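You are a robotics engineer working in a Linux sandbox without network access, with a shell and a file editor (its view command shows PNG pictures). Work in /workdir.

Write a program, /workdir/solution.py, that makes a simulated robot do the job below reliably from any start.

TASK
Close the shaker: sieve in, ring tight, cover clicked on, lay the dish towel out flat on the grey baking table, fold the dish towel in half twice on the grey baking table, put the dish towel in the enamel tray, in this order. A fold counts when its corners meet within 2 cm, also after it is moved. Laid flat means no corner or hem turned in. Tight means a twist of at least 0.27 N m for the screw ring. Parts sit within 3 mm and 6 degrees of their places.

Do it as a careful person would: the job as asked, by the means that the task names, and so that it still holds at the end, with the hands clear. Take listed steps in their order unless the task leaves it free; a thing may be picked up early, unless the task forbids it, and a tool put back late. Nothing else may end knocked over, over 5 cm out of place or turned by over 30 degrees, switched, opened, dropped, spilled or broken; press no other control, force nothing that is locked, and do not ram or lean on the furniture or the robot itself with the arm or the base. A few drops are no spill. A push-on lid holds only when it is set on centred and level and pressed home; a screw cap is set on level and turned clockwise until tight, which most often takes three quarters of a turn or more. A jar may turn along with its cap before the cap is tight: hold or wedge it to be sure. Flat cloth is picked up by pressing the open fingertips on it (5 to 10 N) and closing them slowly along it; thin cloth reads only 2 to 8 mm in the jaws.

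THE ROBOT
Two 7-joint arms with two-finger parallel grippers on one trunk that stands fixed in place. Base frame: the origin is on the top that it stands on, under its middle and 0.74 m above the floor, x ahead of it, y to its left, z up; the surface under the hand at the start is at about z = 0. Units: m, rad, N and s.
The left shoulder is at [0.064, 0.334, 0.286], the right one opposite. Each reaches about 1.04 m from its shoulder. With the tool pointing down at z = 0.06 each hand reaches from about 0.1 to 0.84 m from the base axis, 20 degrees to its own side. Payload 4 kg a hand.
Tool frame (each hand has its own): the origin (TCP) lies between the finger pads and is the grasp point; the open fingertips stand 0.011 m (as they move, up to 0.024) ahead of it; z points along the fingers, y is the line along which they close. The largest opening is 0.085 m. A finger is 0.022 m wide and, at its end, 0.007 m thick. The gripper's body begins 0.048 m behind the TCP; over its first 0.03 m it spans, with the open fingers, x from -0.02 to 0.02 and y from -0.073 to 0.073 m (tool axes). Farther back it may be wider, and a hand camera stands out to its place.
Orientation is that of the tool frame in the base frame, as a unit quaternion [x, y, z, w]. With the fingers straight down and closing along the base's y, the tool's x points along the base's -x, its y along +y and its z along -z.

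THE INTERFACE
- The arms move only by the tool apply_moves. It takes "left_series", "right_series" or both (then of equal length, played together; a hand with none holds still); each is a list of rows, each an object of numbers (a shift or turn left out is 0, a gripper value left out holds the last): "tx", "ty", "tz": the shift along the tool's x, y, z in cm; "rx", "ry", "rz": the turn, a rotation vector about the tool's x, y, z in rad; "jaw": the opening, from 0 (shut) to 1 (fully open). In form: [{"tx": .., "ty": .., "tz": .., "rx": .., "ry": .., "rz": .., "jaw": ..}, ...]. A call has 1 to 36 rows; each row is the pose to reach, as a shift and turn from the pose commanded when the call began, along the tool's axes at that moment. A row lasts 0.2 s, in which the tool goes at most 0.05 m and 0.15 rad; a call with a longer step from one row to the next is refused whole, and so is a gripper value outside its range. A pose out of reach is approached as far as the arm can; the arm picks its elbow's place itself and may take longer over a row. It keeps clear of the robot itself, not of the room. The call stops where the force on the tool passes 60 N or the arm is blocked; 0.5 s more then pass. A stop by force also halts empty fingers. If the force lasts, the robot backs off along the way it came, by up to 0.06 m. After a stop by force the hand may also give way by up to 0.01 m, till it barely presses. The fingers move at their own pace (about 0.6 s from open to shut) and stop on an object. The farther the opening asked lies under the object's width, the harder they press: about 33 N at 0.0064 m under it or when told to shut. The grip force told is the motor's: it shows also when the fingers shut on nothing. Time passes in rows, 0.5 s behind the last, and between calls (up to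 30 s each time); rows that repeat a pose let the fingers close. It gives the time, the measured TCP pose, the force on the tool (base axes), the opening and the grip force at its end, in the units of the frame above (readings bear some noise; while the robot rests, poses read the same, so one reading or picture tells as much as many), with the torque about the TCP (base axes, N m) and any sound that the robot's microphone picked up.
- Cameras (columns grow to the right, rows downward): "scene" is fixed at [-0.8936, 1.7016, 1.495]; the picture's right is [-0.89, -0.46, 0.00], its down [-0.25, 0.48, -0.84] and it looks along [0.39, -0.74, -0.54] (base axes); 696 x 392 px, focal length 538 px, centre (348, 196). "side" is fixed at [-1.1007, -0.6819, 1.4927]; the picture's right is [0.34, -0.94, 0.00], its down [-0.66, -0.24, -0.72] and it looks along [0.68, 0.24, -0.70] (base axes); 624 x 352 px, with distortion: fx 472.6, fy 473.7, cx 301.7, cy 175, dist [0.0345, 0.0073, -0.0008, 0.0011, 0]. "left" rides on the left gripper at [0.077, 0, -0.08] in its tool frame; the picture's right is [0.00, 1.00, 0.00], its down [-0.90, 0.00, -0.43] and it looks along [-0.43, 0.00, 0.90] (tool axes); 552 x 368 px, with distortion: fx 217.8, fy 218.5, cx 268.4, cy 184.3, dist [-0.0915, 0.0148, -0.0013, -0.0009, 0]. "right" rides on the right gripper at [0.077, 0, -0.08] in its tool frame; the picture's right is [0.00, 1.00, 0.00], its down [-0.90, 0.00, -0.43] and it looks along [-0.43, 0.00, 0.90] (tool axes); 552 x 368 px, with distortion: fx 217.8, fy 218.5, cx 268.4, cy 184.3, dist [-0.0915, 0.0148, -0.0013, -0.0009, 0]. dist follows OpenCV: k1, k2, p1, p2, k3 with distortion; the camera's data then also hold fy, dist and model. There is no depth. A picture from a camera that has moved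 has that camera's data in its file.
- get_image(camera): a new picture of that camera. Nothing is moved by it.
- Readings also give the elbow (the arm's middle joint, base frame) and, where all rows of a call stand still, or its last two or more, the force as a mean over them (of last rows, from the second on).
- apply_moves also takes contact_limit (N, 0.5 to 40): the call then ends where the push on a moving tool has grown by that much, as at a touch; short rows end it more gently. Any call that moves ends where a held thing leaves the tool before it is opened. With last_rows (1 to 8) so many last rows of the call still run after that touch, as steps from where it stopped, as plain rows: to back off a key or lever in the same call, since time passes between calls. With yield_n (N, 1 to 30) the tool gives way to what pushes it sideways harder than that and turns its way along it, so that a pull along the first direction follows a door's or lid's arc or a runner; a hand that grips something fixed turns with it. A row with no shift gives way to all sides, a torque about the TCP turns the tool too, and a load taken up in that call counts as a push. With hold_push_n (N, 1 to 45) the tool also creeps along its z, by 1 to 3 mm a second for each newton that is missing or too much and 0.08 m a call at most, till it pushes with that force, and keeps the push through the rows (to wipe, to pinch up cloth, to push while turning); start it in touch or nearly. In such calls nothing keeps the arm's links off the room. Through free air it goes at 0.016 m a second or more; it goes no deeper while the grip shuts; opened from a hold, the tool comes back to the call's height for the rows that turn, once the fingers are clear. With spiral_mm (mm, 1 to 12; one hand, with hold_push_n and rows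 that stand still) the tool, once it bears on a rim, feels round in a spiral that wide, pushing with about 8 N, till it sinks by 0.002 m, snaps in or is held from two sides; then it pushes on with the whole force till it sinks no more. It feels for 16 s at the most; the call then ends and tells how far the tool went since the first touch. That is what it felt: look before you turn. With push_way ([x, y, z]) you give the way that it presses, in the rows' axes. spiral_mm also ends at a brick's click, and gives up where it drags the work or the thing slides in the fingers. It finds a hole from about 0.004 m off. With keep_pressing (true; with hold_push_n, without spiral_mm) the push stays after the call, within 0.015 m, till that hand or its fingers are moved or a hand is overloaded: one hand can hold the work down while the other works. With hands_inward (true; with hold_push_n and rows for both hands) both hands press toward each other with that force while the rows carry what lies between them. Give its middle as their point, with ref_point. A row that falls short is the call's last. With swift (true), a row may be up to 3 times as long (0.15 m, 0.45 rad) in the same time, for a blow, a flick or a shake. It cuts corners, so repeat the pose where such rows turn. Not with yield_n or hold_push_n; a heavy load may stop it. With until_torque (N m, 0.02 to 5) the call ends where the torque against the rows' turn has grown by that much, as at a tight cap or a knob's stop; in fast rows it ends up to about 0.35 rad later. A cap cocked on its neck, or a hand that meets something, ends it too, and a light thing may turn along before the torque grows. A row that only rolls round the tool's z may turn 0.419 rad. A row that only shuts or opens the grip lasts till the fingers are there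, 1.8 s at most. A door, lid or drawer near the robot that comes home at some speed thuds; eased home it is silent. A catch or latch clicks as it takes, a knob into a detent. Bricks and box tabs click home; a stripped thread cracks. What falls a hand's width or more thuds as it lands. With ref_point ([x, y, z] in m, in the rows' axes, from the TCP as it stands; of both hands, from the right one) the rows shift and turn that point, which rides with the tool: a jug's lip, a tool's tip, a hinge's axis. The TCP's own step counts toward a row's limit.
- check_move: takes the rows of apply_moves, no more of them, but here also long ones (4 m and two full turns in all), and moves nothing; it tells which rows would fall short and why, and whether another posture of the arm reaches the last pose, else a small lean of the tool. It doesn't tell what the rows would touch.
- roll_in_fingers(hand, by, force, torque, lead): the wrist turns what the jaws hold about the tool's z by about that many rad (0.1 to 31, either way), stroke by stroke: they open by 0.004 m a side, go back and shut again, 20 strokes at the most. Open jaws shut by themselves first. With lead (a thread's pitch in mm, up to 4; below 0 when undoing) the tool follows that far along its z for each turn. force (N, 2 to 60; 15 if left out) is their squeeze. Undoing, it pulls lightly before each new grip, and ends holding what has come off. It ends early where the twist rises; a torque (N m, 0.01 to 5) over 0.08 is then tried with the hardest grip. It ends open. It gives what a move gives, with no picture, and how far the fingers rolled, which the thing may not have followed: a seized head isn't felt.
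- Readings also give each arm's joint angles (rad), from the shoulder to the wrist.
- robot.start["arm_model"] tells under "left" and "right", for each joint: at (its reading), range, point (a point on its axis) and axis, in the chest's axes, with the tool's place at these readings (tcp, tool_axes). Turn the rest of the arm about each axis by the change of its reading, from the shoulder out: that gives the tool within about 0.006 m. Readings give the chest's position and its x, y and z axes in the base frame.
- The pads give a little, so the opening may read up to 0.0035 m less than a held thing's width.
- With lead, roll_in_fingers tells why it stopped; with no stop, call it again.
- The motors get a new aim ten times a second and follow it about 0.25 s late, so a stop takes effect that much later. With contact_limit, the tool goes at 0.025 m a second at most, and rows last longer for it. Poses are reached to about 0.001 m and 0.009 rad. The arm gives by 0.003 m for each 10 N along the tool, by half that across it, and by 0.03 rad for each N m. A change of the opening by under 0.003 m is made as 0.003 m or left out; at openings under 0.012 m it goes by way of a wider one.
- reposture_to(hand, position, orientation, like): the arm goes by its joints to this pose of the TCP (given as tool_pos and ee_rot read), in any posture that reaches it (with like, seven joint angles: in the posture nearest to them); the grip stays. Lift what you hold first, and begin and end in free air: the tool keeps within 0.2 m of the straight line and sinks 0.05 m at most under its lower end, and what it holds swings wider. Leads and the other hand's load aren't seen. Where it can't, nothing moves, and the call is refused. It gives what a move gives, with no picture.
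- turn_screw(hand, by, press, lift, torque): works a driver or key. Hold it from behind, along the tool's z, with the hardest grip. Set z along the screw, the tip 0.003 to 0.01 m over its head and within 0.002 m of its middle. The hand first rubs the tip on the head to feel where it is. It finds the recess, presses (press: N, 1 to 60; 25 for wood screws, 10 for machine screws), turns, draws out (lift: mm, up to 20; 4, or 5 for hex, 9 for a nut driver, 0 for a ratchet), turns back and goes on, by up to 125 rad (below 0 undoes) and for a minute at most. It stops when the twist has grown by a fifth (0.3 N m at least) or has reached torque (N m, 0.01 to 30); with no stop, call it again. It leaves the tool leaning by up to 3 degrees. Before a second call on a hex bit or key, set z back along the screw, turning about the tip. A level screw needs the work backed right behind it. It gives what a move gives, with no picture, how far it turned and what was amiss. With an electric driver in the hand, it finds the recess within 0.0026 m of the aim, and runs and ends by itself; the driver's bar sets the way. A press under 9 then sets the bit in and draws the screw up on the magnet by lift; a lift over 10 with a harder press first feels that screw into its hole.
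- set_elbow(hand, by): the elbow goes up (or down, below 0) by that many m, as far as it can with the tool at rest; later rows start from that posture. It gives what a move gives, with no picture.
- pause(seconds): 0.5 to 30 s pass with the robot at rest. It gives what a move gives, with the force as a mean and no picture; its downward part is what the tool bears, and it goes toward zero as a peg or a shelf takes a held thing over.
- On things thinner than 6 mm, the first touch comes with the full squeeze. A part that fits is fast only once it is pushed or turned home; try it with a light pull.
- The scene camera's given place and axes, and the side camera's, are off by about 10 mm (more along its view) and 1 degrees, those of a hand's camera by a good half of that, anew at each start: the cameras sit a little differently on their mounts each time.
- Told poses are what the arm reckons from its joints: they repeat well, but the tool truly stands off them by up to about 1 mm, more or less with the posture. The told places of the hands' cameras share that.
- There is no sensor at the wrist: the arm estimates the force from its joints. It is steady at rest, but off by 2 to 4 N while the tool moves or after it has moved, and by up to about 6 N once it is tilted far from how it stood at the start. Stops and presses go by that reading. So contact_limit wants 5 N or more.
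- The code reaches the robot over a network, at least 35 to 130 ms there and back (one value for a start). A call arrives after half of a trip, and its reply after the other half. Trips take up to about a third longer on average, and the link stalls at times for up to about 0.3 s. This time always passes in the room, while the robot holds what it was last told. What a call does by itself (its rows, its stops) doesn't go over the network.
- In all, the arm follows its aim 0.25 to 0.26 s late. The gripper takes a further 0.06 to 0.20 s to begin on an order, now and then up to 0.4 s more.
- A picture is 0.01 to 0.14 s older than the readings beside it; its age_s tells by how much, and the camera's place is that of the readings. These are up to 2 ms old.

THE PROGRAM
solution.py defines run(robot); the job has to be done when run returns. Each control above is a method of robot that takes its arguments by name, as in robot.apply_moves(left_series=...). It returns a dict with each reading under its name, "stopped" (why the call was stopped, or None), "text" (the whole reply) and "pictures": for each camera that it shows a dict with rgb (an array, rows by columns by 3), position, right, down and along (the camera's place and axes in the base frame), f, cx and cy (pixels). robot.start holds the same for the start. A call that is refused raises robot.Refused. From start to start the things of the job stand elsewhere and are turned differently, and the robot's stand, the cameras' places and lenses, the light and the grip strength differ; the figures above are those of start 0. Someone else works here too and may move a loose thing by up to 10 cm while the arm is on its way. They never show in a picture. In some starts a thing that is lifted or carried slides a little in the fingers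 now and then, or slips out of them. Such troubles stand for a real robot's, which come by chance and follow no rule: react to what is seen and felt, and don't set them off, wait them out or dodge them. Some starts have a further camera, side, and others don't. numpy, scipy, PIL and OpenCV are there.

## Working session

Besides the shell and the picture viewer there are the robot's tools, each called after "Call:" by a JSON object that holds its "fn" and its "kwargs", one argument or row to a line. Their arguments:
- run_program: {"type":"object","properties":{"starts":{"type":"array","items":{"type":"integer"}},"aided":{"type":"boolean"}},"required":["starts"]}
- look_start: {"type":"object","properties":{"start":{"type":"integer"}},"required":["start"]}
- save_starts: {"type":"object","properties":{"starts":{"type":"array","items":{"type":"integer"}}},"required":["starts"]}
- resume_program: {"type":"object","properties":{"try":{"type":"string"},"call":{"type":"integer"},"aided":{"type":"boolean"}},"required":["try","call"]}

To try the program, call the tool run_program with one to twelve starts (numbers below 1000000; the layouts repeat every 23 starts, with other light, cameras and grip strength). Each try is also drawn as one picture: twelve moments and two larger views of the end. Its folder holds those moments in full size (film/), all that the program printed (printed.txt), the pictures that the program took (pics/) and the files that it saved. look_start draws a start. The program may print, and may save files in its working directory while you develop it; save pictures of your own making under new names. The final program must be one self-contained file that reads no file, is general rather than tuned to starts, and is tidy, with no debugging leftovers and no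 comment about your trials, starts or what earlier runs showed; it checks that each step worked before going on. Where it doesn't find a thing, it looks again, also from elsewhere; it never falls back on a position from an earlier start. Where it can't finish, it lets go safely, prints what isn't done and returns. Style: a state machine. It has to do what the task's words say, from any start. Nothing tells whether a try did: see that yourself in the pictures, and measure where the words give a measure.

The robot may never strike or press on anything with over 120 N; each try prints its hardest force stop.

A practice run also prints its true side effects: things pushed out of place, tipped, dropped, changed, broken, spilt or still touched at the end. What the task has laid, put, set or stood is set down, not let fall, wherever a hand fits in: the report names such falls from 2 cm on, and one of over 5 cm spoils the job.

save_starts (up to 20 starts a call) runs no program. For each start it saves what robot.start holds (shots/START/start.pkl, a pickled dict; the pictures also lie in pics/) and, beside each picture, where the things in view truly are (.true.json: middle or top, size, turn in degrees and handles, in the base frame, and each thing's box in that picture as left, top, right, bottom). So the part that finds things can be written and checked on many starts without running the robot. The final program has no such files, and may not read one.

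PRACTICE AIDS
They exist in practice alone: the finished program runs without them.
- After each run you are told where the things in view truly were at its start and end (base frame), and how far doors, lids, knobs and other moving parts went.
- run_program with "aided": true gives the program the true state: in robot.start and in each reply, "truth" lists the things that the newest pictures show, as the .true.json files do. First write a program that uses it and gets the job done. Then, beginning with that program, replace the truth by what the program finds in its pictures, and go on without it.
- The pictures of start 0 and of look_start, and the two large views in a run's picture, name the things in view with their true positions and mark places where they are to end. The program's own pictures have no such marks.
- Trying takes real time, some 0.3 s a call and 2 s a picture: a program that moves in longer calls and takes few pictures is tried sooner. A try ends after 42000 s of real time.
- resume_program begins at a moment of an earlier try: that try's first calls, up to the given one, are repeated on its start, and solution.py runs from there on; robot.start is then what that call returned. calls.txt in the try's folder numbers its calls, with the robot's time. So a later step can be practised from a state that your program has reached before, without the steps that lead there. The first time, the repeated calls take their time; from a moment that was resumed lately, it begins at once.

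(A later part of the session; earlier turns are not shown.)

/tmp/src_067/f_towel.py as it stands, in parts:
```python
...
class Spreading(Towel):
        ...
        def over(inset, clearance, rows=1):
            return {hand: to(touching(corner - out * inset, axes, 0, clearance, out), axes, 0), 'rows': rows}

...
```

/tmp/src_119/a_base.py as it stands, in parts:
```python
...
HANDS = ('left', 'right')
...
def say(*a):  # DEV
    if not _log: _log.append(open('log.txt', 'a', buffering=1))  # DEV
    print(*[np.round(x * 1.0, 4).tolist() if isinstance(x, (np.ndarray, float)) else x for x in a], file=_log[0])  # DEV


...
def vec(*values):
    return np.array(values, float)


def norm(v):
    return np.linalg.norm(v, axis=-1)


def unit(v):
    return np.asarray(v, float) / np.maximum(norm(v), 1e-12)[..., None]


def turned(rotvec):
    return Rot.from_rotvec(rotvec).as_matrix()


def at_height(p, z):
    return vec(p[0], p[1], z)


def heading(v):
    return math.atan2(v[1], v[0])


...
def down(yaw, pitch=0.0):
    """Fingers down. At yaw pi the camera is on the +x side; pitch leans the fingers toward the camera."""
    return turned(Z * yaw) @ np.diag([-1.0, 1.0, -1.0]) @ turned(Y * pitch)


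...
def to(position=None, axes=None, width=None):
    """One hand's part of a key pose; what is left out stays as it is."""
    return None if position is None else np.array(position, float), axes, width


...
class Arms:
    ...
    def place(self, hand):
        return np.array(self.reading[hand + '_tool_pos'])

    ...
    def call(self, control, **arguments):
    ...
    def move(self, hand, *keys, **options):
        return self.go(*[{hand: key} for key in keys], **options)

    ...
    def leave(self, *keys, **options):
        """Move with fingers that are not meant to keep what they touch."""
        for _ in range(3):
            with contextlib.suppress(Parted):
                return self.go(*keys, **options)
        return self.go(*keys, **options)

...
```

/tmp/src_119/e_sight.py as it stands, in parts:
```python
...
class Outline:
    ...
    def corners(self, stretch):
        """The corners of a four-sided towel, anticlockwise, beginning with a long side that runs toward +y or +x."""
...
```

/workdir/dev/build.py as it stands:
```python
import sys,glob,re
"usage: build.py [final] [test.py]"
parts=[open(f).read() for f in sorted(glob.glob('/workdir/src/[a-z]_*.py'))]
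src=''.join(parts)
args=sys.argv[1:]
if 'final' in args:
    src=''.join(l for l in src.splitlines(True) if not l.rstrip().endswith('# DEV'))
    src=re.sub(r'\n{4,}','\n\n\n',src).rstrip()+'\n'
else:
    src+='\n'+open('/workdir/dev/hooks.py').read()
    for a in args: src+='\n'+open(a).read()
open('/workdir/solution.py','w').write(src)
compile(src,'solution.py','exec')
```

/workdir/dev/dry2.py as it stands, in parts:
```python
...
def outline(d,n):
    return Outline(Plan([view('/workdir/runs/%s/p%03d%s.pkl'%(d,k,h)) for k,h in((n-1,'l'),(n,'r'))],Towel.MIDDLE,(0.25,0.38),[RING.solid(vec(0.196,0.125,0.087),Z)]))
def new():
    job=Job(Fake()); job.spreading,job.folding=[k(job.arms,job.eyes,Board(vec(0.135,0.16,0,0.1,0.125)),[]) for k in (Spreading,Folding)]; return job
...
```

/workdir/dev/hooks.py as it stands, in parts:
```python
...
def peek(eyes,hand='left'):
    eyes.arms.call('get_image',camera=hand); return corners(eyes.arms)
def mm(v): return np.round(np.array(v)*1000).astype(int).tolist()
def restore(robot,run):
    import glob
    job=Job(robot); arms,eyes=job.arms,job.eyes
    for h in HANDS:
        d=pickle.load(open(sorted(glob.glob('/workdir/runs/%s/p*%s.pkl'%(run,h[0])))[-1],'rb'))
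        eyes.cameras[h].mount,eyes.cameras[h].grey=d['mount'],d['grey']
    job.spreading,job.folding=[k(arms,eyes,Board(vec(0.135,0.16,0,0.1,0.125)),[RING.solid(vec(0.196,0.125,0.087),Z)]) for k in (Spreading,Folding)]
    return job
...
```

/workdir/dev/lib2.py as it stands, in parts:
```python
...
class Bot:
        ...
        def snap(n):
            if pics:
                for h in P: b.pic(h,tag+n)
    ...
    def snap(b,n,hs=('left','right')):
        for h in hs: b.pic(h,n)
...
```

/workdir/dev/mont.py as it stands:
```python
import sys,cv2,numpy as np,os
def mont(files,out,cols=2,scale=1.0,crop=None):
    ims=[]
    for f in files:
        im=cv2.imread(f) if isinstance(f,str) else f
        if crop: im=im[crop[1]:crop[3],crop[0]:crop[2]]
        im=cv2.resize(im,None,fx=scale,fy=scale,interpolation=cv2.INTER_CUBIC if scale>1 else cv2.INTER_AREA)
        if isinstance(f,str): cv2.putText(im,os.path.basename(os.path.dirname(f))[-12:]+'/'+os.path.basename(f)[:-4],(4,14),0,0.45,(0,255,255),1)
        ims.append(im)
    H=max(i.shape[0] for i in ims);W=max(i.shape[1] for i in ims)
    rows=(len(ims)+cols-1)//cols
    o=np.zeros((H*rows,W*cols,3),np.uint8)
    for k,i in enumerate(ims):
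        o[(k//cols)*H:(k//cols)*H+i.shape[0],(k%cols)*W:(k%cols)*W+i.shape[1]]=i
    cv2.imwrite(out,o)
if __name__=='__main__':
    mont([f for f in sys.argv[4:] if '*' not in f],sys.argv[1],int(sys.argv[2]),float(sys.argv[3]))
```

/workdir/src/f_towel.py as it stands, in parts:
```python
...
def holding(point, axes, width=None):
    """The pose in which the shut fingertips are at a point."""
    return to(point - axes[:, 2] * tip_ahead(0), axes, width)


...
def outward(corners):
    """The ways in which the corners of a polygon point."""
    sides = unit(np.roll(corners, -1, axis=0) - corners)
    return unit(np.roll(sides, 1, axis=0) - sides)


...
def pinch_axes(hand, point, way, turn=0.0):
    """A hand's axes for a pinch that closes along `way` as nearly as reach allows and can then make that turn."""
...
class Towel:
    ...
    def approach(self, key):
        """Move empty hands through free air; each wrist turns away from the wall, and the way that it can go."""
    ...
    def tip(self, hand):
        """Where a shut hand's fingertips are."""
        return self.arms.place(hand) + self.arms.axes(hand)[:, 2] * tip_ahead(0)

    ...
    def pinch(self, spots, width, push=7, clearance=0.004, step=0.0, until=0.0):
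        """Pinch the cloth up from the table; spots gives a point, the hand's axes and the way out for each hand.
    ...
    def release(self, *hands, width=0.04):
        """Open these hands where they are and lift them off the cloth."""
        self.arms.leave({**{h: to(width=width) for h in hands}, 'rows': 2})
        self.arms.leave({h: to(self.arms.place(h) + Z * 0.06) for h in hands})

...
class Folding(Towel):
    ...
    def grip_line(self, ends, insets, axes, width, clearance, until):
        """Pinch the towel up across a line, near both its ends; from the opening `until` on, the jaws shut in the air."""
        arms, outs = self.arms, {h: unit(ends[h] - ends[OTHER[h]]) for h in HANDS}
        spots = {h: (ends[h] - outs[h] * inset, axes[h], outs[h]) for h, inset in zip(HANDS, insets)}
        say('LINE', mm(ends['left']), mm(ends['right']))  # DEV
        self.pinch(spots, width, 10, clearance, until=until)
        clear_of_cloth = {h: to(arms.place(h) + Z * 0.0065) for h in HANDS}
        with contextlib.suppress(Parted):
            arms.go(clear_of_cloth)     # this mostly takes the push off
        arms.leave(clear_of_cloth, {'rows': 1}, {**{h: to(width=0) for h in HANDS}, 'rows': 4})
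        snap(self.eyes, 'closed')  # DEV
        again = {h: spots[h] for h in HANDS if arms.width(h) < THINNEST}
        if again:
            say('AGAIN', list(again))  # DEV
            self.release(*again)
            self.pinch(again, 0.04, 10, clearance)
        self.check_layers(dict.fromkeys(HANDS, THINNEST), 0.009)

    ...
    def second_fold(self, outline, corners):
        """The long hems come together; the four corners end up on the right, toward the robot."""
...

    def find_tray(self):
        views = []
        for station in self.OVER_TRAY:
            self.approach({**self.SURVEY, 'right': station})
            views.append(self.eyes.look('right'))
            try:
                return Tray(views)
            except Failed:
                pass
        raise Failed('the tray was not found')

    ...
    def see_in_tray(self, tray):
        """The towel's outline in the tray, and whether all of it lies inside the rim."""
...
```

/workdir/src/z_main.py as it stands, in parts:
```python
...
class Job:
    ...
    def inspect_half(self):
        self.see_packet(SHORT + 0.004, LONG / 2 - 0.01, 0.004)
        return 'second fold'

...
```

```bash
cd /workdir; grep -n "def run" -A3 runs/117_start205/*.py | tail -5; diff /tmp/src_119/f_towel.py src/f_towel.py | head -120; cat dev/dry.py | head -50
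```

```text
--
2181:def run(robot):
2182-    job=restore(robot,'113_start205'); job.folding.pale=np.array([False,True]); job.stop=('inspect corners','spread','untangle')
2183-    def it():
2184-        job.inspect_tray(); return 'take out'
164c164
<     def pinch(self, spots, width, push=7, clearance=0.004, step=0.0):
---
>     def pinch(self, spots, width, push=7, clearance=0.004, step=0.0, until=0.0):
167a168
>         The jaws close from `width` `until` that opening.
169c170
<         arms, widths = self.arms, [width] * 3 + list(np.arange(width - 0.01, 0.012, -0.01)) + [0]
---
>         arms, widths = self.arms, [width] * 3 + list(np.arange(width - 0.01, max(until + 0.004, 0.012), -0.01)) + [until]
413,414c414,415
<     def grip_line(self, ends, insets, axes, width, clearance, thinnest):
<         """Pinch the towel up across a line, near both its ends; the right hand's jaws have to read more than `thinnest`."""
---
>     def grip_line(self, ends, insets, axes, width, clearance, until):
>         """Pinch the towel up across a line, near both its ends; from the opening `until` on, the jaws shut in the air."""
418c419
<         self.pinch(spots, width, 10, clearance)
---
>         self.pinch(spots, width, 10, clearance, until=until)
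429c430
<         self.check_layers({'left': THINNEST, 'right': thinnest}, 0.009)
---
>         self.check_layers(dict.fromkeys(HANDS, THINNEST), 0.009)
464,483c465,466
< 
<     def slip_off(self, way, *hands):
<         """Open hands that have laid a crease down along `way`, and draw them back from it."""
<         self.arms.leave({**{h: holding(at_height(self.tip(h), 0.018), self.arms.axes(h), 0.025) for h in hands}, 'rows': 2})
<         self.arms.leave({h: holding(self.tip(h) + way * 0.035 + Z * 0.057, leaning(way, -0.3) @ self.arms.axes(h)) for h in hands})
< 
<     def draw_taut(self, way, inset=0.115, pull=0.03, push=6):
<         """The left fingers press on the hems while the right hand, which holds the crease, takes the slack out of all layers."""
<         arms, axes = self.arms, down(heading(way) - PI / 2)
<         spot = self.tip('right') - way * inset + axes[:, 0] * 0.005
<         self.slip_off(way, 'left')
<         self.approach({'left': holding(at_height(spot, 0.05), axes, 0)})
<         arms.leave({'left': holding(at_height(spot, 0.007), axes)})
<         arms.call('apply_moves', left_series=[{}] * 4, hold_push_n=push, keep_pressing=True)
<         snap(self.eyes, 'pressed', ['left'])  # DEV
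<         with contextlib.suppress(Parted):
<             arms.move('right', to(arms.place('right') + way * pull), step=0.005)
<         snap(self.eyes, 'taut', ['left'])  # DEV
<         self.slip_off(way, 'right')
<         arms.leave({'left': to(arms.place('left') + Z * 0.05)})
---
>         arms.leave({**{h: holding(at_height(self.tip(h), 0.018), arms.axes(h), 0.025) for h in HANDS}, 'rows': 2})
>         arms.leave({h: holding(self.tip(h) + way * 0.035 + Z * 0.057, leaning(way, -0.3) @ arms.axes(h)) for h in HANDS})
490,491c473
<         landing = Y * 0.0025    # the lower half loses twice as much as it is laid down
<         ends = {'left': outline.middle(*corners[:2]) - landing, 'right': outline.middle(*corners[2:]) - landing}
---
>         ends = {'left': outline.middle(*corners[:2]), 'right': outline.middle(*corners[2:])}
498c480
<         self.grip_line(ends, (0.017, 0.017), {h: aslant @ axes[h] for h in HANDS}, 0.046, 0.003, THINNEST)
---
>         self.grip_line(ends, (0.017, 0.017), {h: aslant @ axes[h] for h in HANDS}, 0.046, 0.003, 0)
500d481
<         self.slip_off(Y, *HANDS)
503c484
<         """The long hems come together; the new crease ends up on the right."""
---
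>         """The long hems come together; the four corners end up on the right, toward the robot."""
505c486
<         yaw, way = heading(ends['left'] - ends['right']), unit(vec(0.1, -1, 0))
---
>         yaw, way = heading(ends['right'] - ends['left']), unit(vec(0.1, 1, 0))
508,510c489,490
<         self.grip_line(ends, (0.017, 0.025), axes, 0.052, 0.006, FOUR_LAYERS)
<         self.fold(axes, SHORT / 2 - 0.015, 0.13, vec(0.44, -0.09, 0), wrapped(heading(way) - PI / 2 - yaw), way, (0.7, 0.9), 0.009)
<         self.draw_taut(way)
---
>         self.grip_line(ends, (0.017, 0.025), axes, 0.052, 0.006, 0.013)
>         self.fold(axes, SHORT / 2 - 0.015, 0.13, vec(0.44, 0.09, 0), wrapped(heading(way) + PI / 2 - yaw), way, (0.9, 0.7), 0.009)
547c527
<         """Grip all layers at the corner where the creases meet, and tow the towel over the table into the tray."""
---
>         """Grip the four corners, so that they cannot part, and tow the towel over the table into the tray."""
import sys,glob,pickle,numpy as np,os,random
os.makedirs('/tmp/dry',exist_ok=True); os.chdir('/tmp/dry'); sys.path.insert(0,'/workdir')
import solution as S
from solution import *
class Fake:
    class Refused(Exception): pass
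    def __init__(s):
        s.start=pickle.load(open('/workdir/shots/0/start.pkl','rb')); s.r={k:v for k,v in s.start.items() if k not in('pictures',)}; s.r['text']=''; s.r['stopped']=None
        for h in HANDS: s.r[h+'_tool_pos']=Towel.SURVEY[h][0].tolist(); s.r[h+'_ee_rot']=Rot.from_matrix(Towel.SURVEY[h][1]).as_quat().tolist()
    def apply_moves(s,**k):
        s.r=dict(s.r)
        for h in HANDS:
            rows=k.get(h+'_series')
            if rows:
                R=Rot.from_quat(s.r[h+'_ee_rot']); w=rows[-1]
                s.r[h+'_tool_pos']=(np.array(s.r[h+'_tool_pos'])+R.apply([w['tx'],w['ty'],w['tz']])/100).tolist(); s.r[h+'_ee_rot']=(R*Rot.from_rotvec([w['rx'],w['ry'],w['rz']])).as_quat().tolist()
                for w in rows:
                    if 'jaw' in w: s.r[h+'_gripper_width']=max(w['jaw']*OPEN,random.choice([0.0012,0.0017,0.002,0.0035,0.0035]))
        s.r['time']+=1; return s.r
    def get_image(s,camera): return {'pictures':{camera:pickle.load(open('/workdir/runs/110_start211/p002l.pkl','rb'))},'text':''}
S.keep=lambda *a,**k:None
job=Job(Fake()); job.spreading,job.folding=[k(job.arms,job.eyes,Board(vec(0.135,0.16,0,0.1,0.125)),[]) for k in (Spreading,Folding)]
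job.corners=np.array([[.67,-.245,0],[.67,.245,0],[.333,.245,0],[.333,-.245,0]])
class O:
    def bluntness(s,c): return np.random.rand(4)*0.035
    def middle(s,a,b): return (a+b)/2
    def face(s,c): return random.choice([-1,1])
job.outline=O()
real=S.cloth_near
def fake(view,corner,out,solids):
    a,b=np.mgrid[-0.06:0.03:0.002,-0.06:0.06:0.002]; m=(np.abs(b)<-a-random.choice([0,0,0,0.02]))&(a<-random.choice([0,0,0.005,0.012,0.02])); return a[m],b[m]
S.cloth_near=fake
for i in range(1):
    t=job.arms.reading['time']; job.smooth(); print(job.flaws.astype(int),job.arms.reading['time']-t,end='; ')
job.folding.centred=lambda e,a,w:e
for i in range(3):
  for f in (job.first_fold,lambda:job.folding.second_fold(job.outline,np.array([[.28,-.1,0],[.62,-.1,0],[.62,.14,0],[.28,.14,0]]),i%2),job.spreading.let_go,job.spreading.take_posture,lambda:job.folding.corner_gap(np.array([[.33,-.11,0],[.57,-.09,0],[.56,.08,0],[.31,.05,0]]))):
    try: print(f(),end=' ')
    except Failed as e: print(e,end='; ')
```

```bash
cd /workdir; cat > dev/t.py <<'E'
def run(robot):
    job=restore(robot,'113_start205'); job.folding.pale=np.array([False,True]); job.stop=('take out','inspect','untangle')
    def lenient(f,nxt):
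        def g():
            try: return f()
            except Failed as e: say('IGNORED',e); return nxt
        return g
    job.states['inspect quarter']=job.states['inspect quarter']._replace(action=lenient(job.inspect_quarter,'put away'))
    job.run('inspect half')
E
python3 dev/build.py dev/t.py; cat > dev/dry3.py <<'E'
exec(open('/workdir/dev/dry2.py').read().split("for d,n in")[0])
job=new(); o=outline('113_start205',188); job.folding.survey=lambda h:o; job.inspect_half(); job.folding.centred=lambda e,a,w:e
print(job.second_fold(),[job.folding.tip(h) for h in HANDS])
E
python3 dev/dry3.py; grep -E "^GAPS|apply" /tmp/dry/log.txt | tail -8 | cut -c1-170
```

```text
find tray [array([0.54391016, 0.11478355, 0.075     ]), array([0.3430551 , 0.13486906, 0.075     ])]
8 apply t=6.0(0) l [0.4524, 0.124, 0.0316] F[0.0, 0.0, 0.0] w0.0035 g0 r [0.4511, -0.0779, 0.0316] F[0.0, 0.0, 0.0] w0.0035 g0
GAPS closed unseen
11 apply t=7.0(0) l [0.5126, -0.1979, 0.2051] F[0.0, 0.0, 0.0] w0.0035 g0 r [0.3117, -0.1787, 0.2053] F[0.0, 0.0, 0.0] w0.0035 g0
GAPS apex unseen
13 apply t=8.0(0) l [0.5423, 0.0987, 0.0239] F[0.0, 0.0, 0.0] w0.0035 g0 r [0.3411, 0.1154, 0.0274] F[0.0, 0.0, 0.0] w0.0035 g0
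GAPS landed unseen
15 apply t=9.0(0) l [0.5423, 0.0987, 0.0329] F[0.0, 0.0, 0.0] w0.0250 g0 r [0.3411, 0.1154, 0.0364] F[0.0, 0.0, 0.0] w0.0250 g0
16 apply t=10.0(0) l [0.5453, 0.1283, 0.0948] F[0.0, 0.0, 0.0] w0.0250 g0 r [0.344, 0.1442, 0.0971] F[0.0, 0.0, 0.0] w0.0250 g0
```

Call:
{"fn": "resume_program", "kwargs": {
  "try": "113_start205",
  "call": 185,
  "aided": true
}}

```text
start 205: the program ran to its end; ended at 383 s after 43 calls; force stops 0; side effects: none; picture: runs/120_start205/film.png
truly, at the start (base frame, m): sieve top middle [0.265, 0.21, 0.018], turned 12.0 degrees; screw ring middle [0.094, 0.227, 0.02], turned -133.0 degrees; dust cover middle [0.1, 0.054, 0.016], turned -85.0 degrees; dish towel middle [0.18, -0.188, 0.027], its own corners [[0.28, -0.267, 0.001], [0.147, -0.192, 0.001], [0.008, -0.181, 0.008], [0.27, -0.231, 0.032]], 16% lying open; grey baking table top [0.33, -0.23, 0.0], turned 90.0 degrees; towel tray top [0.182, -0.64, 0.004], turned -63.0 degrees; enamel tray middle [0.182, -0.64, 0.014], turned -63.0 degrees
truly, at the end (base frame, m): sieve top middle [0.265, 0.21, 0.018], turned 12.0 degrees; screw ring middle [0.094, 0.227, 0.02], turned -133.0 degrees; dust cover middle [0.1, 0.054, 0.016], turned -85.0 degrees; dish towel middle [0.187, -0.63, 0.015], its own corners [[0.218, -0.478, 0.002], [0.122, -0.77, 0.015], [0.11, -0.775, 0.024], [0.097, -0.746, 0.018]], 33% lying open; grey baking table top [0.33, -0.23, 0.0], turned 90.0 degrees; towel tray top [0.182, -0.64, 0.004], turned -63.0 degrees; enamel tray middle [0.182, -0.64, 0.014], turned -63.0 degrees; shaker can middle [0.195, 0.125, 0.055], turned -90.0 degrees; small drying board middle [0.135, 0.16, 0.006], turned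 -90.0 degrees
truly, parts that move: pink mailer front wall turns from 90 (shut) to 0 (open) degrees: 0 at the start, 0 to 0 on the way, 0 at the end; pink mailer back wall turns from 90 (shut) to 0 (open) degrees: -0 at the start, -0 to -0 on the way, -0 at the end; pink mailer left front ear turns from 90 (shut) to 0 (open) degrees: -0 at the start, -0 to -0 on the way, -0 at the end; pink mailer left outer wall turns from 90 (shut) to 0 (open) degrees: 0 at the start, 0 to 0 on the way, 0 at the end; pink mailer left back ear turns from 90 (shut) to 0 (open) degrees: 0 at the start, 0 to 0 on the way, 0 at the end; pink mailer lid turns from 90 (shut) to 0 (open) degrees: -0 at the start, -0 to -0 on the way, -0 at the end; pink mailer left lid wing turns from 90 (shut) to 0 (open) degrees: 0 at the start, 0 to 0 on the way, 0 at the end; pink mailer tuck flap turns from 90 (shut) to 0 (open) degrees: -0 at the start, -0 to -0 on the way, -0 at the end
inspect tray, at 381 s: the towel does not lie folded inside the tray
```

```bash
cd /workdir; cut -c1-200 runs/120_start205/log.txt | grep -vE " pic "; ls runs/120_start205/*.png; cd runs/120_start205; python3 ../../dev/mont.py /tmp/m.png 4 0.85 $(ls p*.png | grep -v map | tail -14)
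```

```text
STATE inspect half call 0 t 301.2
1 apply t=304.8(1) l [0.4902, 0.1798, 0.2803] F[-0.4, 0.2, 2.0] w0.0851 g0 r [0.4895, -0.1796, 0.2811] F[-1.2, 1.4, -1.0] w0.0851 g0
GAPS survey (285 -96 16) (286 -86 16) (623 -100 3) (621 -102 3) 01:10 32:2 03:336 12:337 02:338 13:335 0.52
RECT [[278, -96], [624, -101], [625, 142], [283, 141]] sides [346, 244, 342, 237] bulge 7 skew 2 blunt [10, 2, 3, 0]
STATE second fold call 3 t 304.8
4 apply t=308.5(1) r [0.471, -0.1328, 0.2809] F[-0.8, -0.5, 0.9] w0.0525 g0
5 apply t=311.9(2) l [0.454, 0.1247, 0.0897] F[0.7, 0.0, -0.9] w0.0525 g0 r [0.4507, -0.0865, 0.0898] F[-2.3, 1.5, -0.3] w0.0525 g0
WIDTH [-172, 173]
WIDTH [-174, 175]
CENTRED [[454, 142, 0], [451, -104, 0]] [0.0, -2.3, 0.5, -6.9]
LINE [454, 142, 0] [456, -104, 0]
8 apply t=312.9(0) l [0.4542, 0.1246, 0.0857] F[-0.3, -0.1, -0.7] w0.0525 g0 r [0.4551, -0.0787, 0.0844] F[-1.2, -0.4, 0.2] w0.0525 g0
9 apply t=314.0(1) l [0.4542, 0.1255, 0.0244] F[-0.5, -1.8, 0.3] w0.0525 g0 r [0.4559, -0.0789, 0.0252] F[-0.2, 1.2, 1.3] w0.0525 g0
10 apply t=316.9(11) l [0.4563, 0.1226, 0.0262] F[-2.6, -4.4, 9.7] w0.0129 g2 r [0.4573, -0.0767, 0.0267] F[0.1, 2.1, 11.3] w0.0129 g2
GAPS shut (307 -98 13) (306 -94 12) (608 -102 1) (603 -101 3) 01:4 32:5 03:296 12:302 02:301 13:297 0.46
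13 apply t=317.8(3) l [0.4543, 0.1236, 0.0274] F[-0.8, -4.1, -0.1] w0.0125 g0 r [0.4558, -0.0789, 0.0278] F[0.6, 2.4, 0.8] w0.0119 g0
14 apply t=324.7(27) l [0.4567, 0.1225, 0.0326] F[-1.7, -1.5, 1.7] w0.0023 g38 r [0.4569, -0.0763, 0.034] F[-0.7, 0.3, 1.4] w0.0043 g11
GAPS closed (314 -103 13) (309 -99 13) (607 -104 2) (599 -104 3) 01:6 32:8 03:285 12:298 02:293 13:290 0.45
17 apply t=329.8(17) l [0.5107, -0.1964, 0.205] F[-0.6, -1.2, 2.0] w0.0023 g38 r [0.3131, -0.18, 0.2039] F[1.7, 1.9, -0.2] w0.0040 g9
GAPS apex (288 -178 32) (295 -175 20) (287 -195 17) (289 -198 32) 01:14 32:15 03:20 12:21 02:22 13:26 0.07
19 apply t=333.1(11) l [0.5402, 0.1009, 0.025] F[-0.8, -2.1, 5.2] w0.0023 g38 r [0.3421, 0.1145, 0.0294] F[1.3, -0.5, 3.2] w0.0040 g9
GAPS landed (300 -33 2) (303 -59 3) (297 -59 11) (300 -43 8) 01:26 32:16 03:11 12:10 02:27 13:17 0.26
21 apply t=334.1(2) l [0.5404, 0.1015, 0.032] F[-1.1, -2.7, 1.1] w0.0257 g0 r [0.3426, 0.1151, 0.0369] F[2.1, 0.7, -0.1] w0.0248 g0
22 apply t=335.7(2) l [0.5428, 0.1308, 0.0941] F[-3.4, -3.1, 2.6] w0.0257 g0 r [0.3457, 0.1434, 0.0975] F[0.6, -0.1, -0.2] w0.0248 g0
STATE find tray call 22 t 335.7
23 apply t=340.3(2) l [0.49, 0.1801, 0.2797] F[-0.7, -1.7, 2.2] w0.0851 g0 r [0.196, -0.6298, 0.3086] F[-1.3, 1.1, -0.1] w0.0851 g0
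TRAY [0.179, -0.641, 0.0] 28 0.7251
STATE inspect quarter call 24 t 340.3
25 apply t=345.2(2) l [0.4899, 0.18, 0.2799] F[-0.9, -2.1, 2.2] w0.0851 g0 r [0.491, -0.1808, 0.2806] F[-0.1, 1.7, -0.8] w0.0851 g0
GAPS survey (300 -34 2) (303 -59 2) (297 -60 12) (300 -43 8) 01:25 32:17 03:10 12:11 02:28 13:17 0.27
RECT [[296, -65], [540, -84], [553, 90], [320, 116]] sides [245, 175, 235, 183] bulge 6 skew 2 blunt [5, 11, 3, 7]
28 apply t=349.7(2) l [0.4226, 0.0815, 0.2797] F[0.0, -0.5, 3.0] w0.0851 g0
29 apply t=353.7(2) l [0.3559, -0.0169, 0.0642] F[0.2, -1.9, 1.7] w0.0851 g0
31 apply t=357.7(2) l [0.4236, 0.0818, 0.2807] F[-1.7, -1.6, 0.9] w0.0851 g0
32 apply t=361.7(2) l [0.4894, 0.1799, 0.2795] F[0.1, -1.5, 1.8] w0.0851 g0
STAGGER left 16 [[301, -44], [301, -59], [301, -60]] [296, -65, 0] [[0.127, 0.992, 0.0], [0.997, -0.079, 0.0]]
STATE put away call 32 t 361.7
33 apply t=364.2(1) r [0.3148, -0.05, 0.0836] F[-0.4, 0.9, 0.5] w0.0653 g0
34 apply t=365.9(1) r [0.3156, -0.0485, 0.0233] F[-0.3, 0.4, 1.2] w0.0653 g0
35 apply t=369.7(11) r [0.3137, -0.0511, 0.0264] F[-1.5, 0.1, 8.0] w0.0036 g38
GAPS shut (296 -38 1) (317 -50 12) (309 -47 30) (306 -38 17) 01:26 32:16 03:18 12:19 02:33 13:17 0.25
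37 apply t=376.1(20) r [0.1286, -0.7342, 0.0392] F[-0.4, 2.9, 3.7] w0.0036 g38
GAPS towed (217 -478 2) (130 -736 25) (123 -732 43) (116 -728 31) 01:273 32:14 03:271 12:19 02:273 13:17 0.31
39 apply t=377.5(5) r [0.1283, -0.7342, 0.0395] F[-1.0, 1.5, 1.9] w0.0304 g0
40 apply t=378.6(3) r [0.128, -0.7338, 0.1002] F[0.4, 0.9, 0.3] w0.0304 g0
STATE inspect tray call 40 t 378.6
41 apply t=381.0(2) r [0.2008, -0.6297, 0.3093] F[-1.0, 0.2, -0.7] w0.0848 g0
TRAY [0.179, -0.641, 0.0] 28 0.6044
GAPS survey (218 -478 2) (122 -770 15) (110 -775 24) (97 -746 18) 01:307 32:32 03:294 12:15 02:316 13:34 0.33
INSIDE 0.0083
FAILED inspect tray the towel does not lie folded inside the tray
43 apply t=382.8(1) l [0.4894, 0.1799, 0.2795] F[0.1, -1.5, 1.8] w0.0396 g0 r [0.2005, -0.6298, 0.3094] F[-1.3, 0.6, -0.8] w0.0399 g0
STATE take out call 43 t 382.8
runs/120_start205/film.png
runs/120_start205/p002l.png
runs/120_start205/p003map.png
runs/120_start205/p003r.png
runs/120_start205/p006l.png
runs/120_start205/p007r.png
runs/120_start205/p011lshut.png
runs/120_start205/p012rshut.png
runs/120_start205/p015lclosed.png
runs/120_start205/p016rclosed.png
runs/120_start205/p018rapex.png
runs/120_start205/p020rlanded.png
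runs/120_start205/p024r.png
runs/120_start205/p026l.png
runs/120_start205/p027map.png
runs/120_start205/p027r.png
runs/120_start205/p030l.png
runs/120_start205/p036rshut.png
runs/120_start205/p038rtowed.png
runs/120_start205/p042map.png
runs/120_start205/p042r.png
```

View /tmp/m.png

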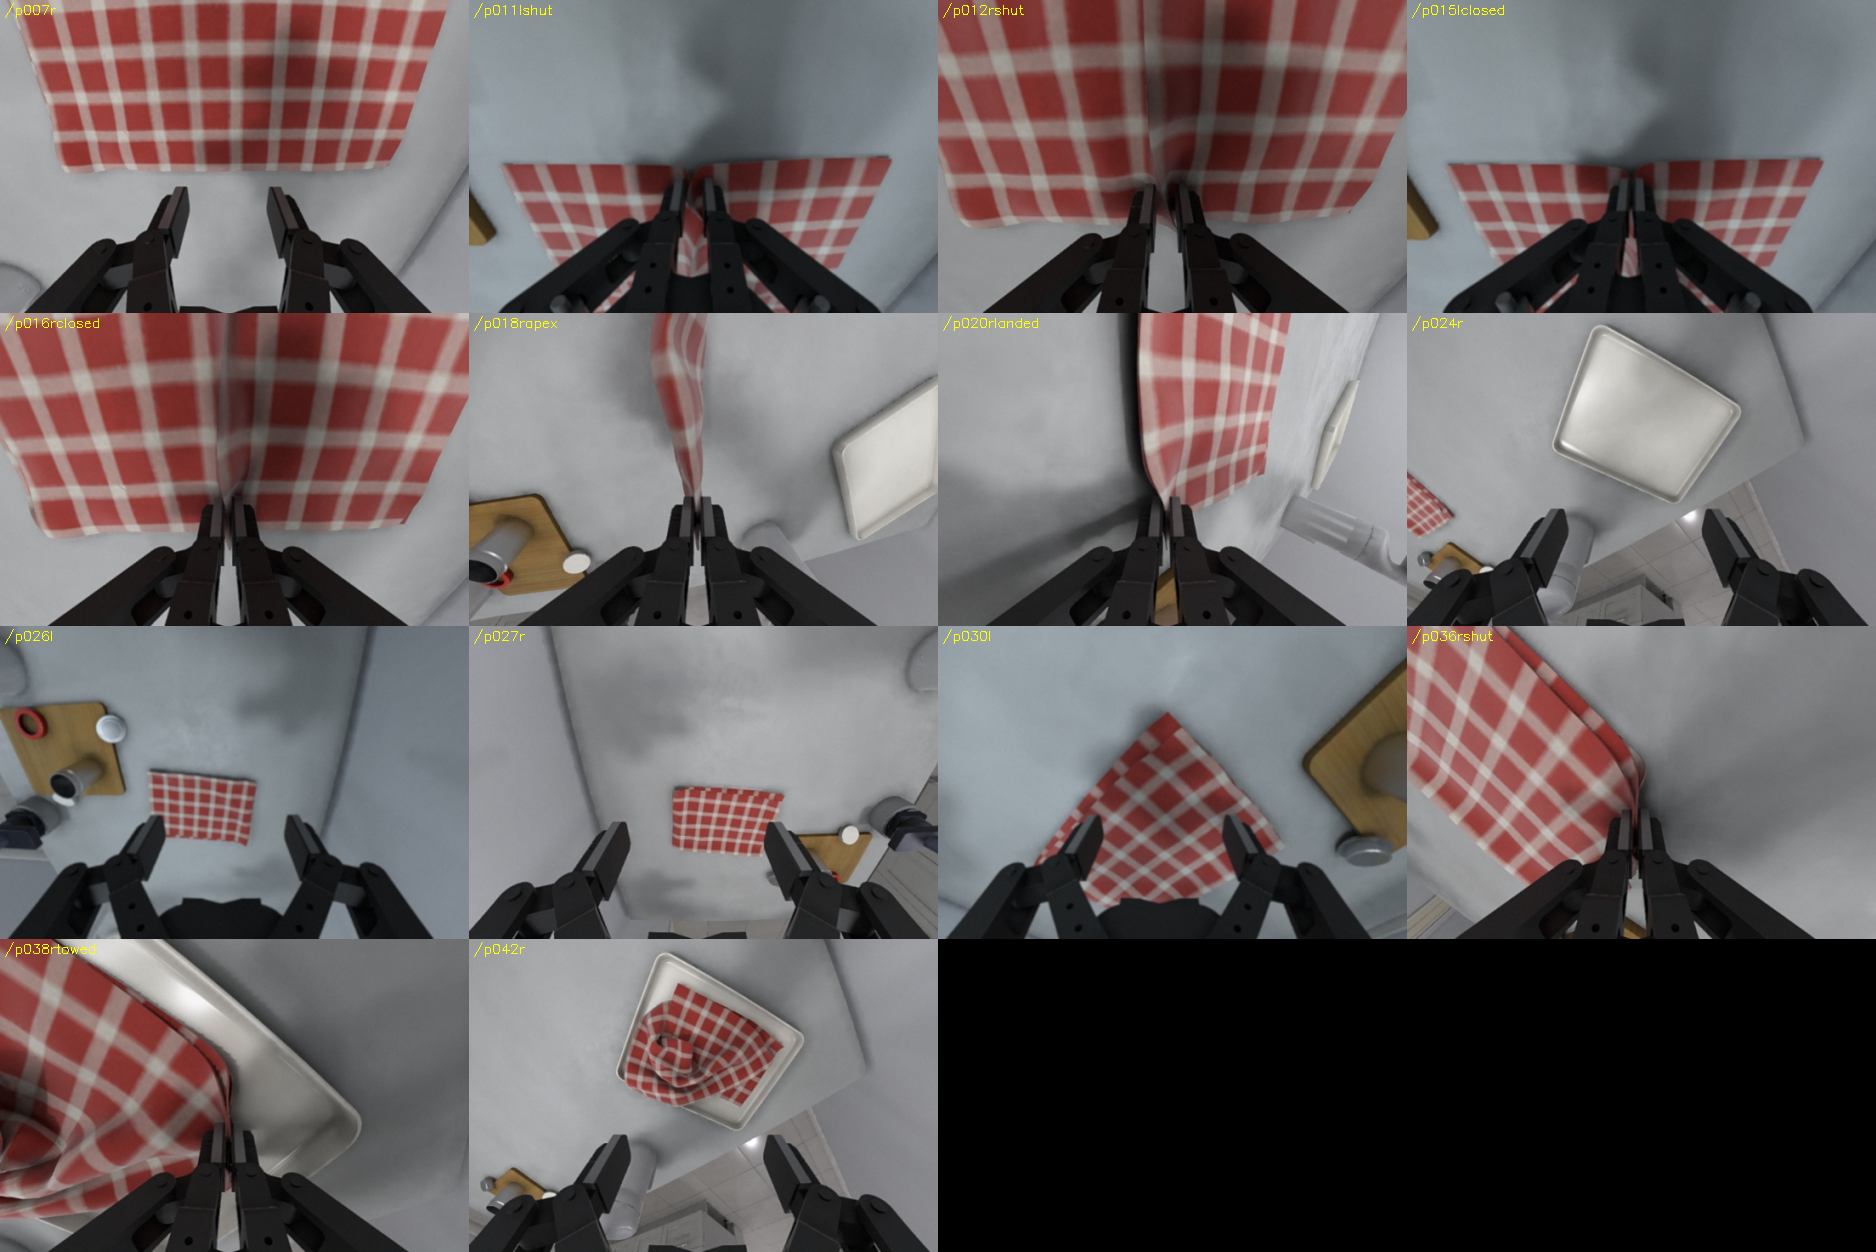

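```bash
cd /workdir; python3 - <<'E'
p='src/f_towel.py'; s=open(p).read()
def rep(a,b):
    global s
    assert s.count(a)==1,(a,s.count(a)); s=s.replace(a,b)
rep("""        arms.leave(clear_of_cloth, {'rows': 1}, {**{h: to(width=0) for h in HANDS}, 'rows': 4})
""","""        arms.leave(clear_of_cloth, {**{h: to(clear_of_cloth[h][0] + Z * 0.003, width=0) for h in HANDS}, 'rows': 4})
""")
rep("""    def find_tray(self):""",'''    def feel_top(self, hand, point, axes, inside):
        """The height of the cloth under the shut fingertips; they come from inside, so that they turn no tip over."""
        arms = self.arms
        self.approach({hand: holding(point + inside * 0.025 + Z * 0.04, axes, 0)})
        arms.leave({hand: holding(point + inside * 0.008 + Z * 0.01, axes)}, {hand: holding(point + Z * 0.007, axes)})
        arms.call('apply_moves', **{hand + '_series': [{}] * 4}, hold_push_n=6)
        top = self.tip(hand)
        arms.leave({hand: to(arms.place(hand) + Z * 0.035)})
        return top

    def find_tray(self):''')
open(p,'w').write(s)
E
cat > dev/t.py <<'E'
def run(robot):
    job=restore(robot,'113_start205'); job.folding.pale=np.array([False,True]); job.stop=('put away','inspect','untangle')
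    job.states['inspect quarter']=job.states['inspect quarter']._replace(on_failure='put away')
    job.run('inspect half'); f=job.folding; arms=job.arms
    c=corners(arms); q=job.corners; i=np.argmin(q@(1,1,0)); sides=q[[i-1,(i+1)%4]]-q[i]; wy,wx=unit(sides[np.argsort(norm(sides))])
    o=wx*(c@wx).min()+wy*(c@wy).min(); axes=down(heading(-wx))
    f.approach({'left':f.ASIDE['left']})
    for a,b in((50,50),(18,22),(18,16),(18,12),(18,8),(10,22),(5,22)):
        top=f.feel_top('right',o+wx*(a-11)/1000+wy*(b-7)/1000,axes,unit(wx+wy)); c=peek(job.eyes,'right')
        say('PROBE',a,b,'at',mm([(top-o)@wx+.011,(top-o)@wy+.007]),'z %.1f'%(top[2]*1000),'corners',mm(np.c_[(c-o)@wx,(c-o)@wy,c[:,2]]))
    i=np.argmax(q@(1,-1,0)); tip,out=q[i],outward(q)[i]; axes=pinch_axes('right',tip,out,-0.6)
    f.pinch({'right':(tip-out*0.0255,axes,out)},0.065,8,0.008,step=0.0048)
    keys=[holding(at_height(tip-out*0.01,0.021),axes,0)]
    for (x,y,z),h in zip(((0.56,-0.2,.022),(0.52,-0.33,.022),(0.42,-0.44,.06),(0.3,-0.52,.09),(0.18,-0.62,.09),(0.1,-0.7,.06),(0.08,-0.72,.02)),(-55,-75,-100,-120,-130,-135,-135)):
        keys.append(holding(vec(x,y,z),turned(Z*(math.radians(h)-heading(out)))@axes))
    arms.move('right',*keys[:3],soft=3); snap(job.eyes,'half',['right'])
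    arms.move('right',*keys[3:],soft=3); snap(job.eyes,'towed',['right'])
    f.release('right',width=0.03); f.see_in_tray(job.tray)
E
python3 dev/build.py dev/t.py; python3 dev/lint.py | tail -5
```

```text
CALL 2147 cv2.line(im, (int(q[1]), int(q[0])), (int(r[1]), int(r[0])), (255, 255, 255) if tip.angle < 1.9 else (0, 0, 0)
unused: ['setup']
```

Call:
{"fn": "resume_program", "kwargs": {
  "try": "113_start205",
  "call": 185,
  "aided": true
}}

```text
start 205: the program ran to its end; ended at 407 s after 81 calls; force stops 0; side effects: none; picture: runs/121_start205/film.png
truly, at the start (base frame, m): sieve top middle [0.265, 0.21, 0.018], turned 12.0 degrees; screw ring middle [0.094, 0.227, 0.02], turned -133.0 degrees; dust cover middle [0.1, 0.054, 0.016], turned -85.0 degrees; dish towel middle [0.18, -0.188, 0.027], its own corners [[0.28, -0.267, 0.001], [0.147, -0.192, 0.001], [0.008, -0.181, 0.008], [0.27, -0.231, 0.032]], 16% lying open; grey baking table top [0.33, -0.23, 0.0], turned 90.0 degrees; towel tray top [0.182, -0.64, 0.004], turned -63.0 degrees; enamel tray middle [0.182, -0.64, 0.014], turned -63.0 degrees
truly, at the end (base frame, m): sieve top middle [0.265, 0.21, 0.018], turned 12.0 degrees; screw ring middle [0.094, 0.227, 0.02], turned -133.0 degrees; dust cover middle [0.1, 0.054, 0.016], turned -85.0 degrees; dish towel middle [0.147, -0.643, 0.01], its own corners [[0.13, -0.528, 0.044], [0.089, -0.529, 0.041], [0.085, -0.534, 0.054], [0.085, -0.538, 0.053]], 26% lying open; grey baking table top [0.33, -0.23, 0.0], turned 90.0 degrees; towel tray top [0.18, -0.641, 0.004], turned -63.0 degrees; enamel tray middle [0.18, -0.641, 0.014], turned -63.0 degrees
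truly, parts that move: pink mailer left back ear turns from 90 (shut) to 0 (open) degrees: 0 at the start, 0 to 0 on the way, 0 at the end; pink mailer left lid wing turns from 90 (shut) to 0 (open) degrees: 0 at the start, 0 to 0 on the way, 0 at the end; pink mailer back wall turns from 90 (shut) to 0 (open) degrees: -0 at the start, -0 to -0 on the way, -0 at the end; pink mailer left outer wall turns from 90 (shut) to 0 (open) degrees: 0 at the start, 0 to 0 on the way, 0 at the end; pink mailer lid turns from 90 (shut) to 0 (open) degrees: -0 at the start, -0 to -0 on the way, -0 at the end; pink mailer left inner wall turns from 90 (shut) to 0 (open) degrees: 0 at the start, 0 to 0 on the way, 0 at the end; pink mailer tuck flap turns from 90 (shut) to 0 (open) degrees: -0 at the start, -0 to -0 on the way, -0 at the end; pink mailer left front ear turns from 90 (shut) to 0 (open) degrees: -0 at the start, -0 to -0 on the way, -0 at the end
```

```bash
cd /workdir; cut -c1-200 runs/121_start205/log.txt | grep -E "GAPS|PROBE|STAG|FAIL|w0.00[1-9]"; cd runs/121_start205; python3 ../../dev/mont.py /tmp/m.png 3 0.85 $(ls p*.png | grep -v map | tail -6)
```

```text
GAPS survey (285 -96 16) (286 -86 16) (623 -100 3) (621 -102 3) 01:10 32:2 03:336 12:337 02:338 13:335 0.52
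GAPS shut (308 -100 13) (307 -96 12) (607 -101 3) (604 -102 4) 01:4 32:3 03:296 12:300 02:299 13:297 0.46
14 apply t=318.7(4) l [0.4557, 0.123, 0.0339] F[-2.3, -0.2, 1.1] w0.0026 g38 r [0.4572, -0.0771, 0.0343] F[-2.1, 0.4, -0.9] w0.0036 g38
15 apply t=320.5(6) l [0.4546, 0.1229, 0.0352] F[-1.9, -0.8, 0.9] w0.0026 g38 r [0.4572, -0.0774, 0.0368] F[-1.5, 0.5, -1.3] w0.0036 g38
GAPS closed (308 -100 13) (307 -96 12) (608 -99 3) (606 -100 4) 01:4 32:2 03:298 12:301 02:300 13:299 0.46
18 apply t=325.6(23) l [0.5115, -0.1964, 0.2042] F[0.2, 1.2, -0.6] w0.0026 g39 r [0.3128, -0.1807, 0.205] F[0.6, 2.7, -0.1] w0.0033 g38
GAPS apex (294 -182 30) (298 -181 20) (288 -197 18) (292 -201 25) 01:10 32:9 03:19 12:18 02:20 13:21 0.07
20 apply t=328.9(14) l [0.5418, 0.1026, 0.0264] F[-0.6, -4.3, 2.2] w0.0023 g39 r [0.3404, 0.1123, 0.0301] F[1.5, -1.8, 5.1] w0.0036 g38
GAPS landed (306 -43 1) (305 -63 4) (302 -64 9) (307 -58 10) 01:20 32:7 03:17 12:5 02:22 13:8 0.26
GAPS survey (306 -43 1) (305 -62 3) (302 -64 9) (307 -57 9) 01:19 32:8 03:16 12:7 02:22 13:8 0.26
STAGGER left 7 [[309, -58], [306, -63], [306, -64]] [301, -69, 0] [[0.088, 0.996, 0.0], [0.999, -0.044, 0.0]]
PROBE 50 50 at [53, 52] z 3.9 corners [[5, 8, 1], [5, -12, 3], [2, -13, 9], [6, -6, 9]]
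PROBE 18 22 at [19, 22] z 4.3 corners [[4, 7, 1], [4, -13, 4], [1, -15, 6], [5, -9, 8]]
PROBE 18 16 at [19, 16] z 4.7 corners [[4, 7, 1], [4, -13, 4], [1, -15, 6], [6, -9, 7]]
PROBE 18 12 at [19, 13] z 4.4 corners [[3, 5, 1], [4, -14, 4], [1, -17, 6], [6, -11, 7]]
PROBE 18 8 at [18, 9] z 4.2 corners [[3, 6, 1], [3, -14, 4], [1, -17, 5], [5, -11, 7]]
PROBE 10 22 at [11, 22] z 4.2 corners [[3, 6, 1], [3, -14, 4], [1, -17, 5], [5, -11, 7]]
PROBE 5 22 at [6, 22] z 4.2 corners [[3, 6, 1], [4, -14, 4], [1, -16, 5], [5, -11, 7]]
72 apply t=395.3(16) r [0.5333, -0.0638, 0.0257] F[-0.5, 1.1, 7.2] w0.0043 g38
GAPS shut (327 -60 1) (325 -80 4) (323 -81 5) (331 -79 7) 01:20 32:8 03:20 12:2 02:21 13:6 0.25
74 apply t=397.9(16) r [0.518, -0.3316, 0.0428] F[0.5, 1.7, 0.2] w0.0040 g38
GAPS half (372 -192 1) (357 -205 4) (354 -204 6) (362 -210 7) 01:20 32:10 03:21 12:3 02:22 13:7 0.25
76 apply t=402.4(25) r [0.0796, -0.7191, 0.0447] F[0.7, 1.9, -0.4] w0.0036 g38
GAPS towed (132 -526 44) (91 -527 40) (87 -532 53) (87 -536 52) 01:41 32:4 03:46 12:14 02:46 13:15 0.25
GAPS survey (130 -528 44) (89 -529 41) (85 -534 54) (85 -538 53) 01:41 32:4 03:46 12:14 02:46 13:15 0.26
```

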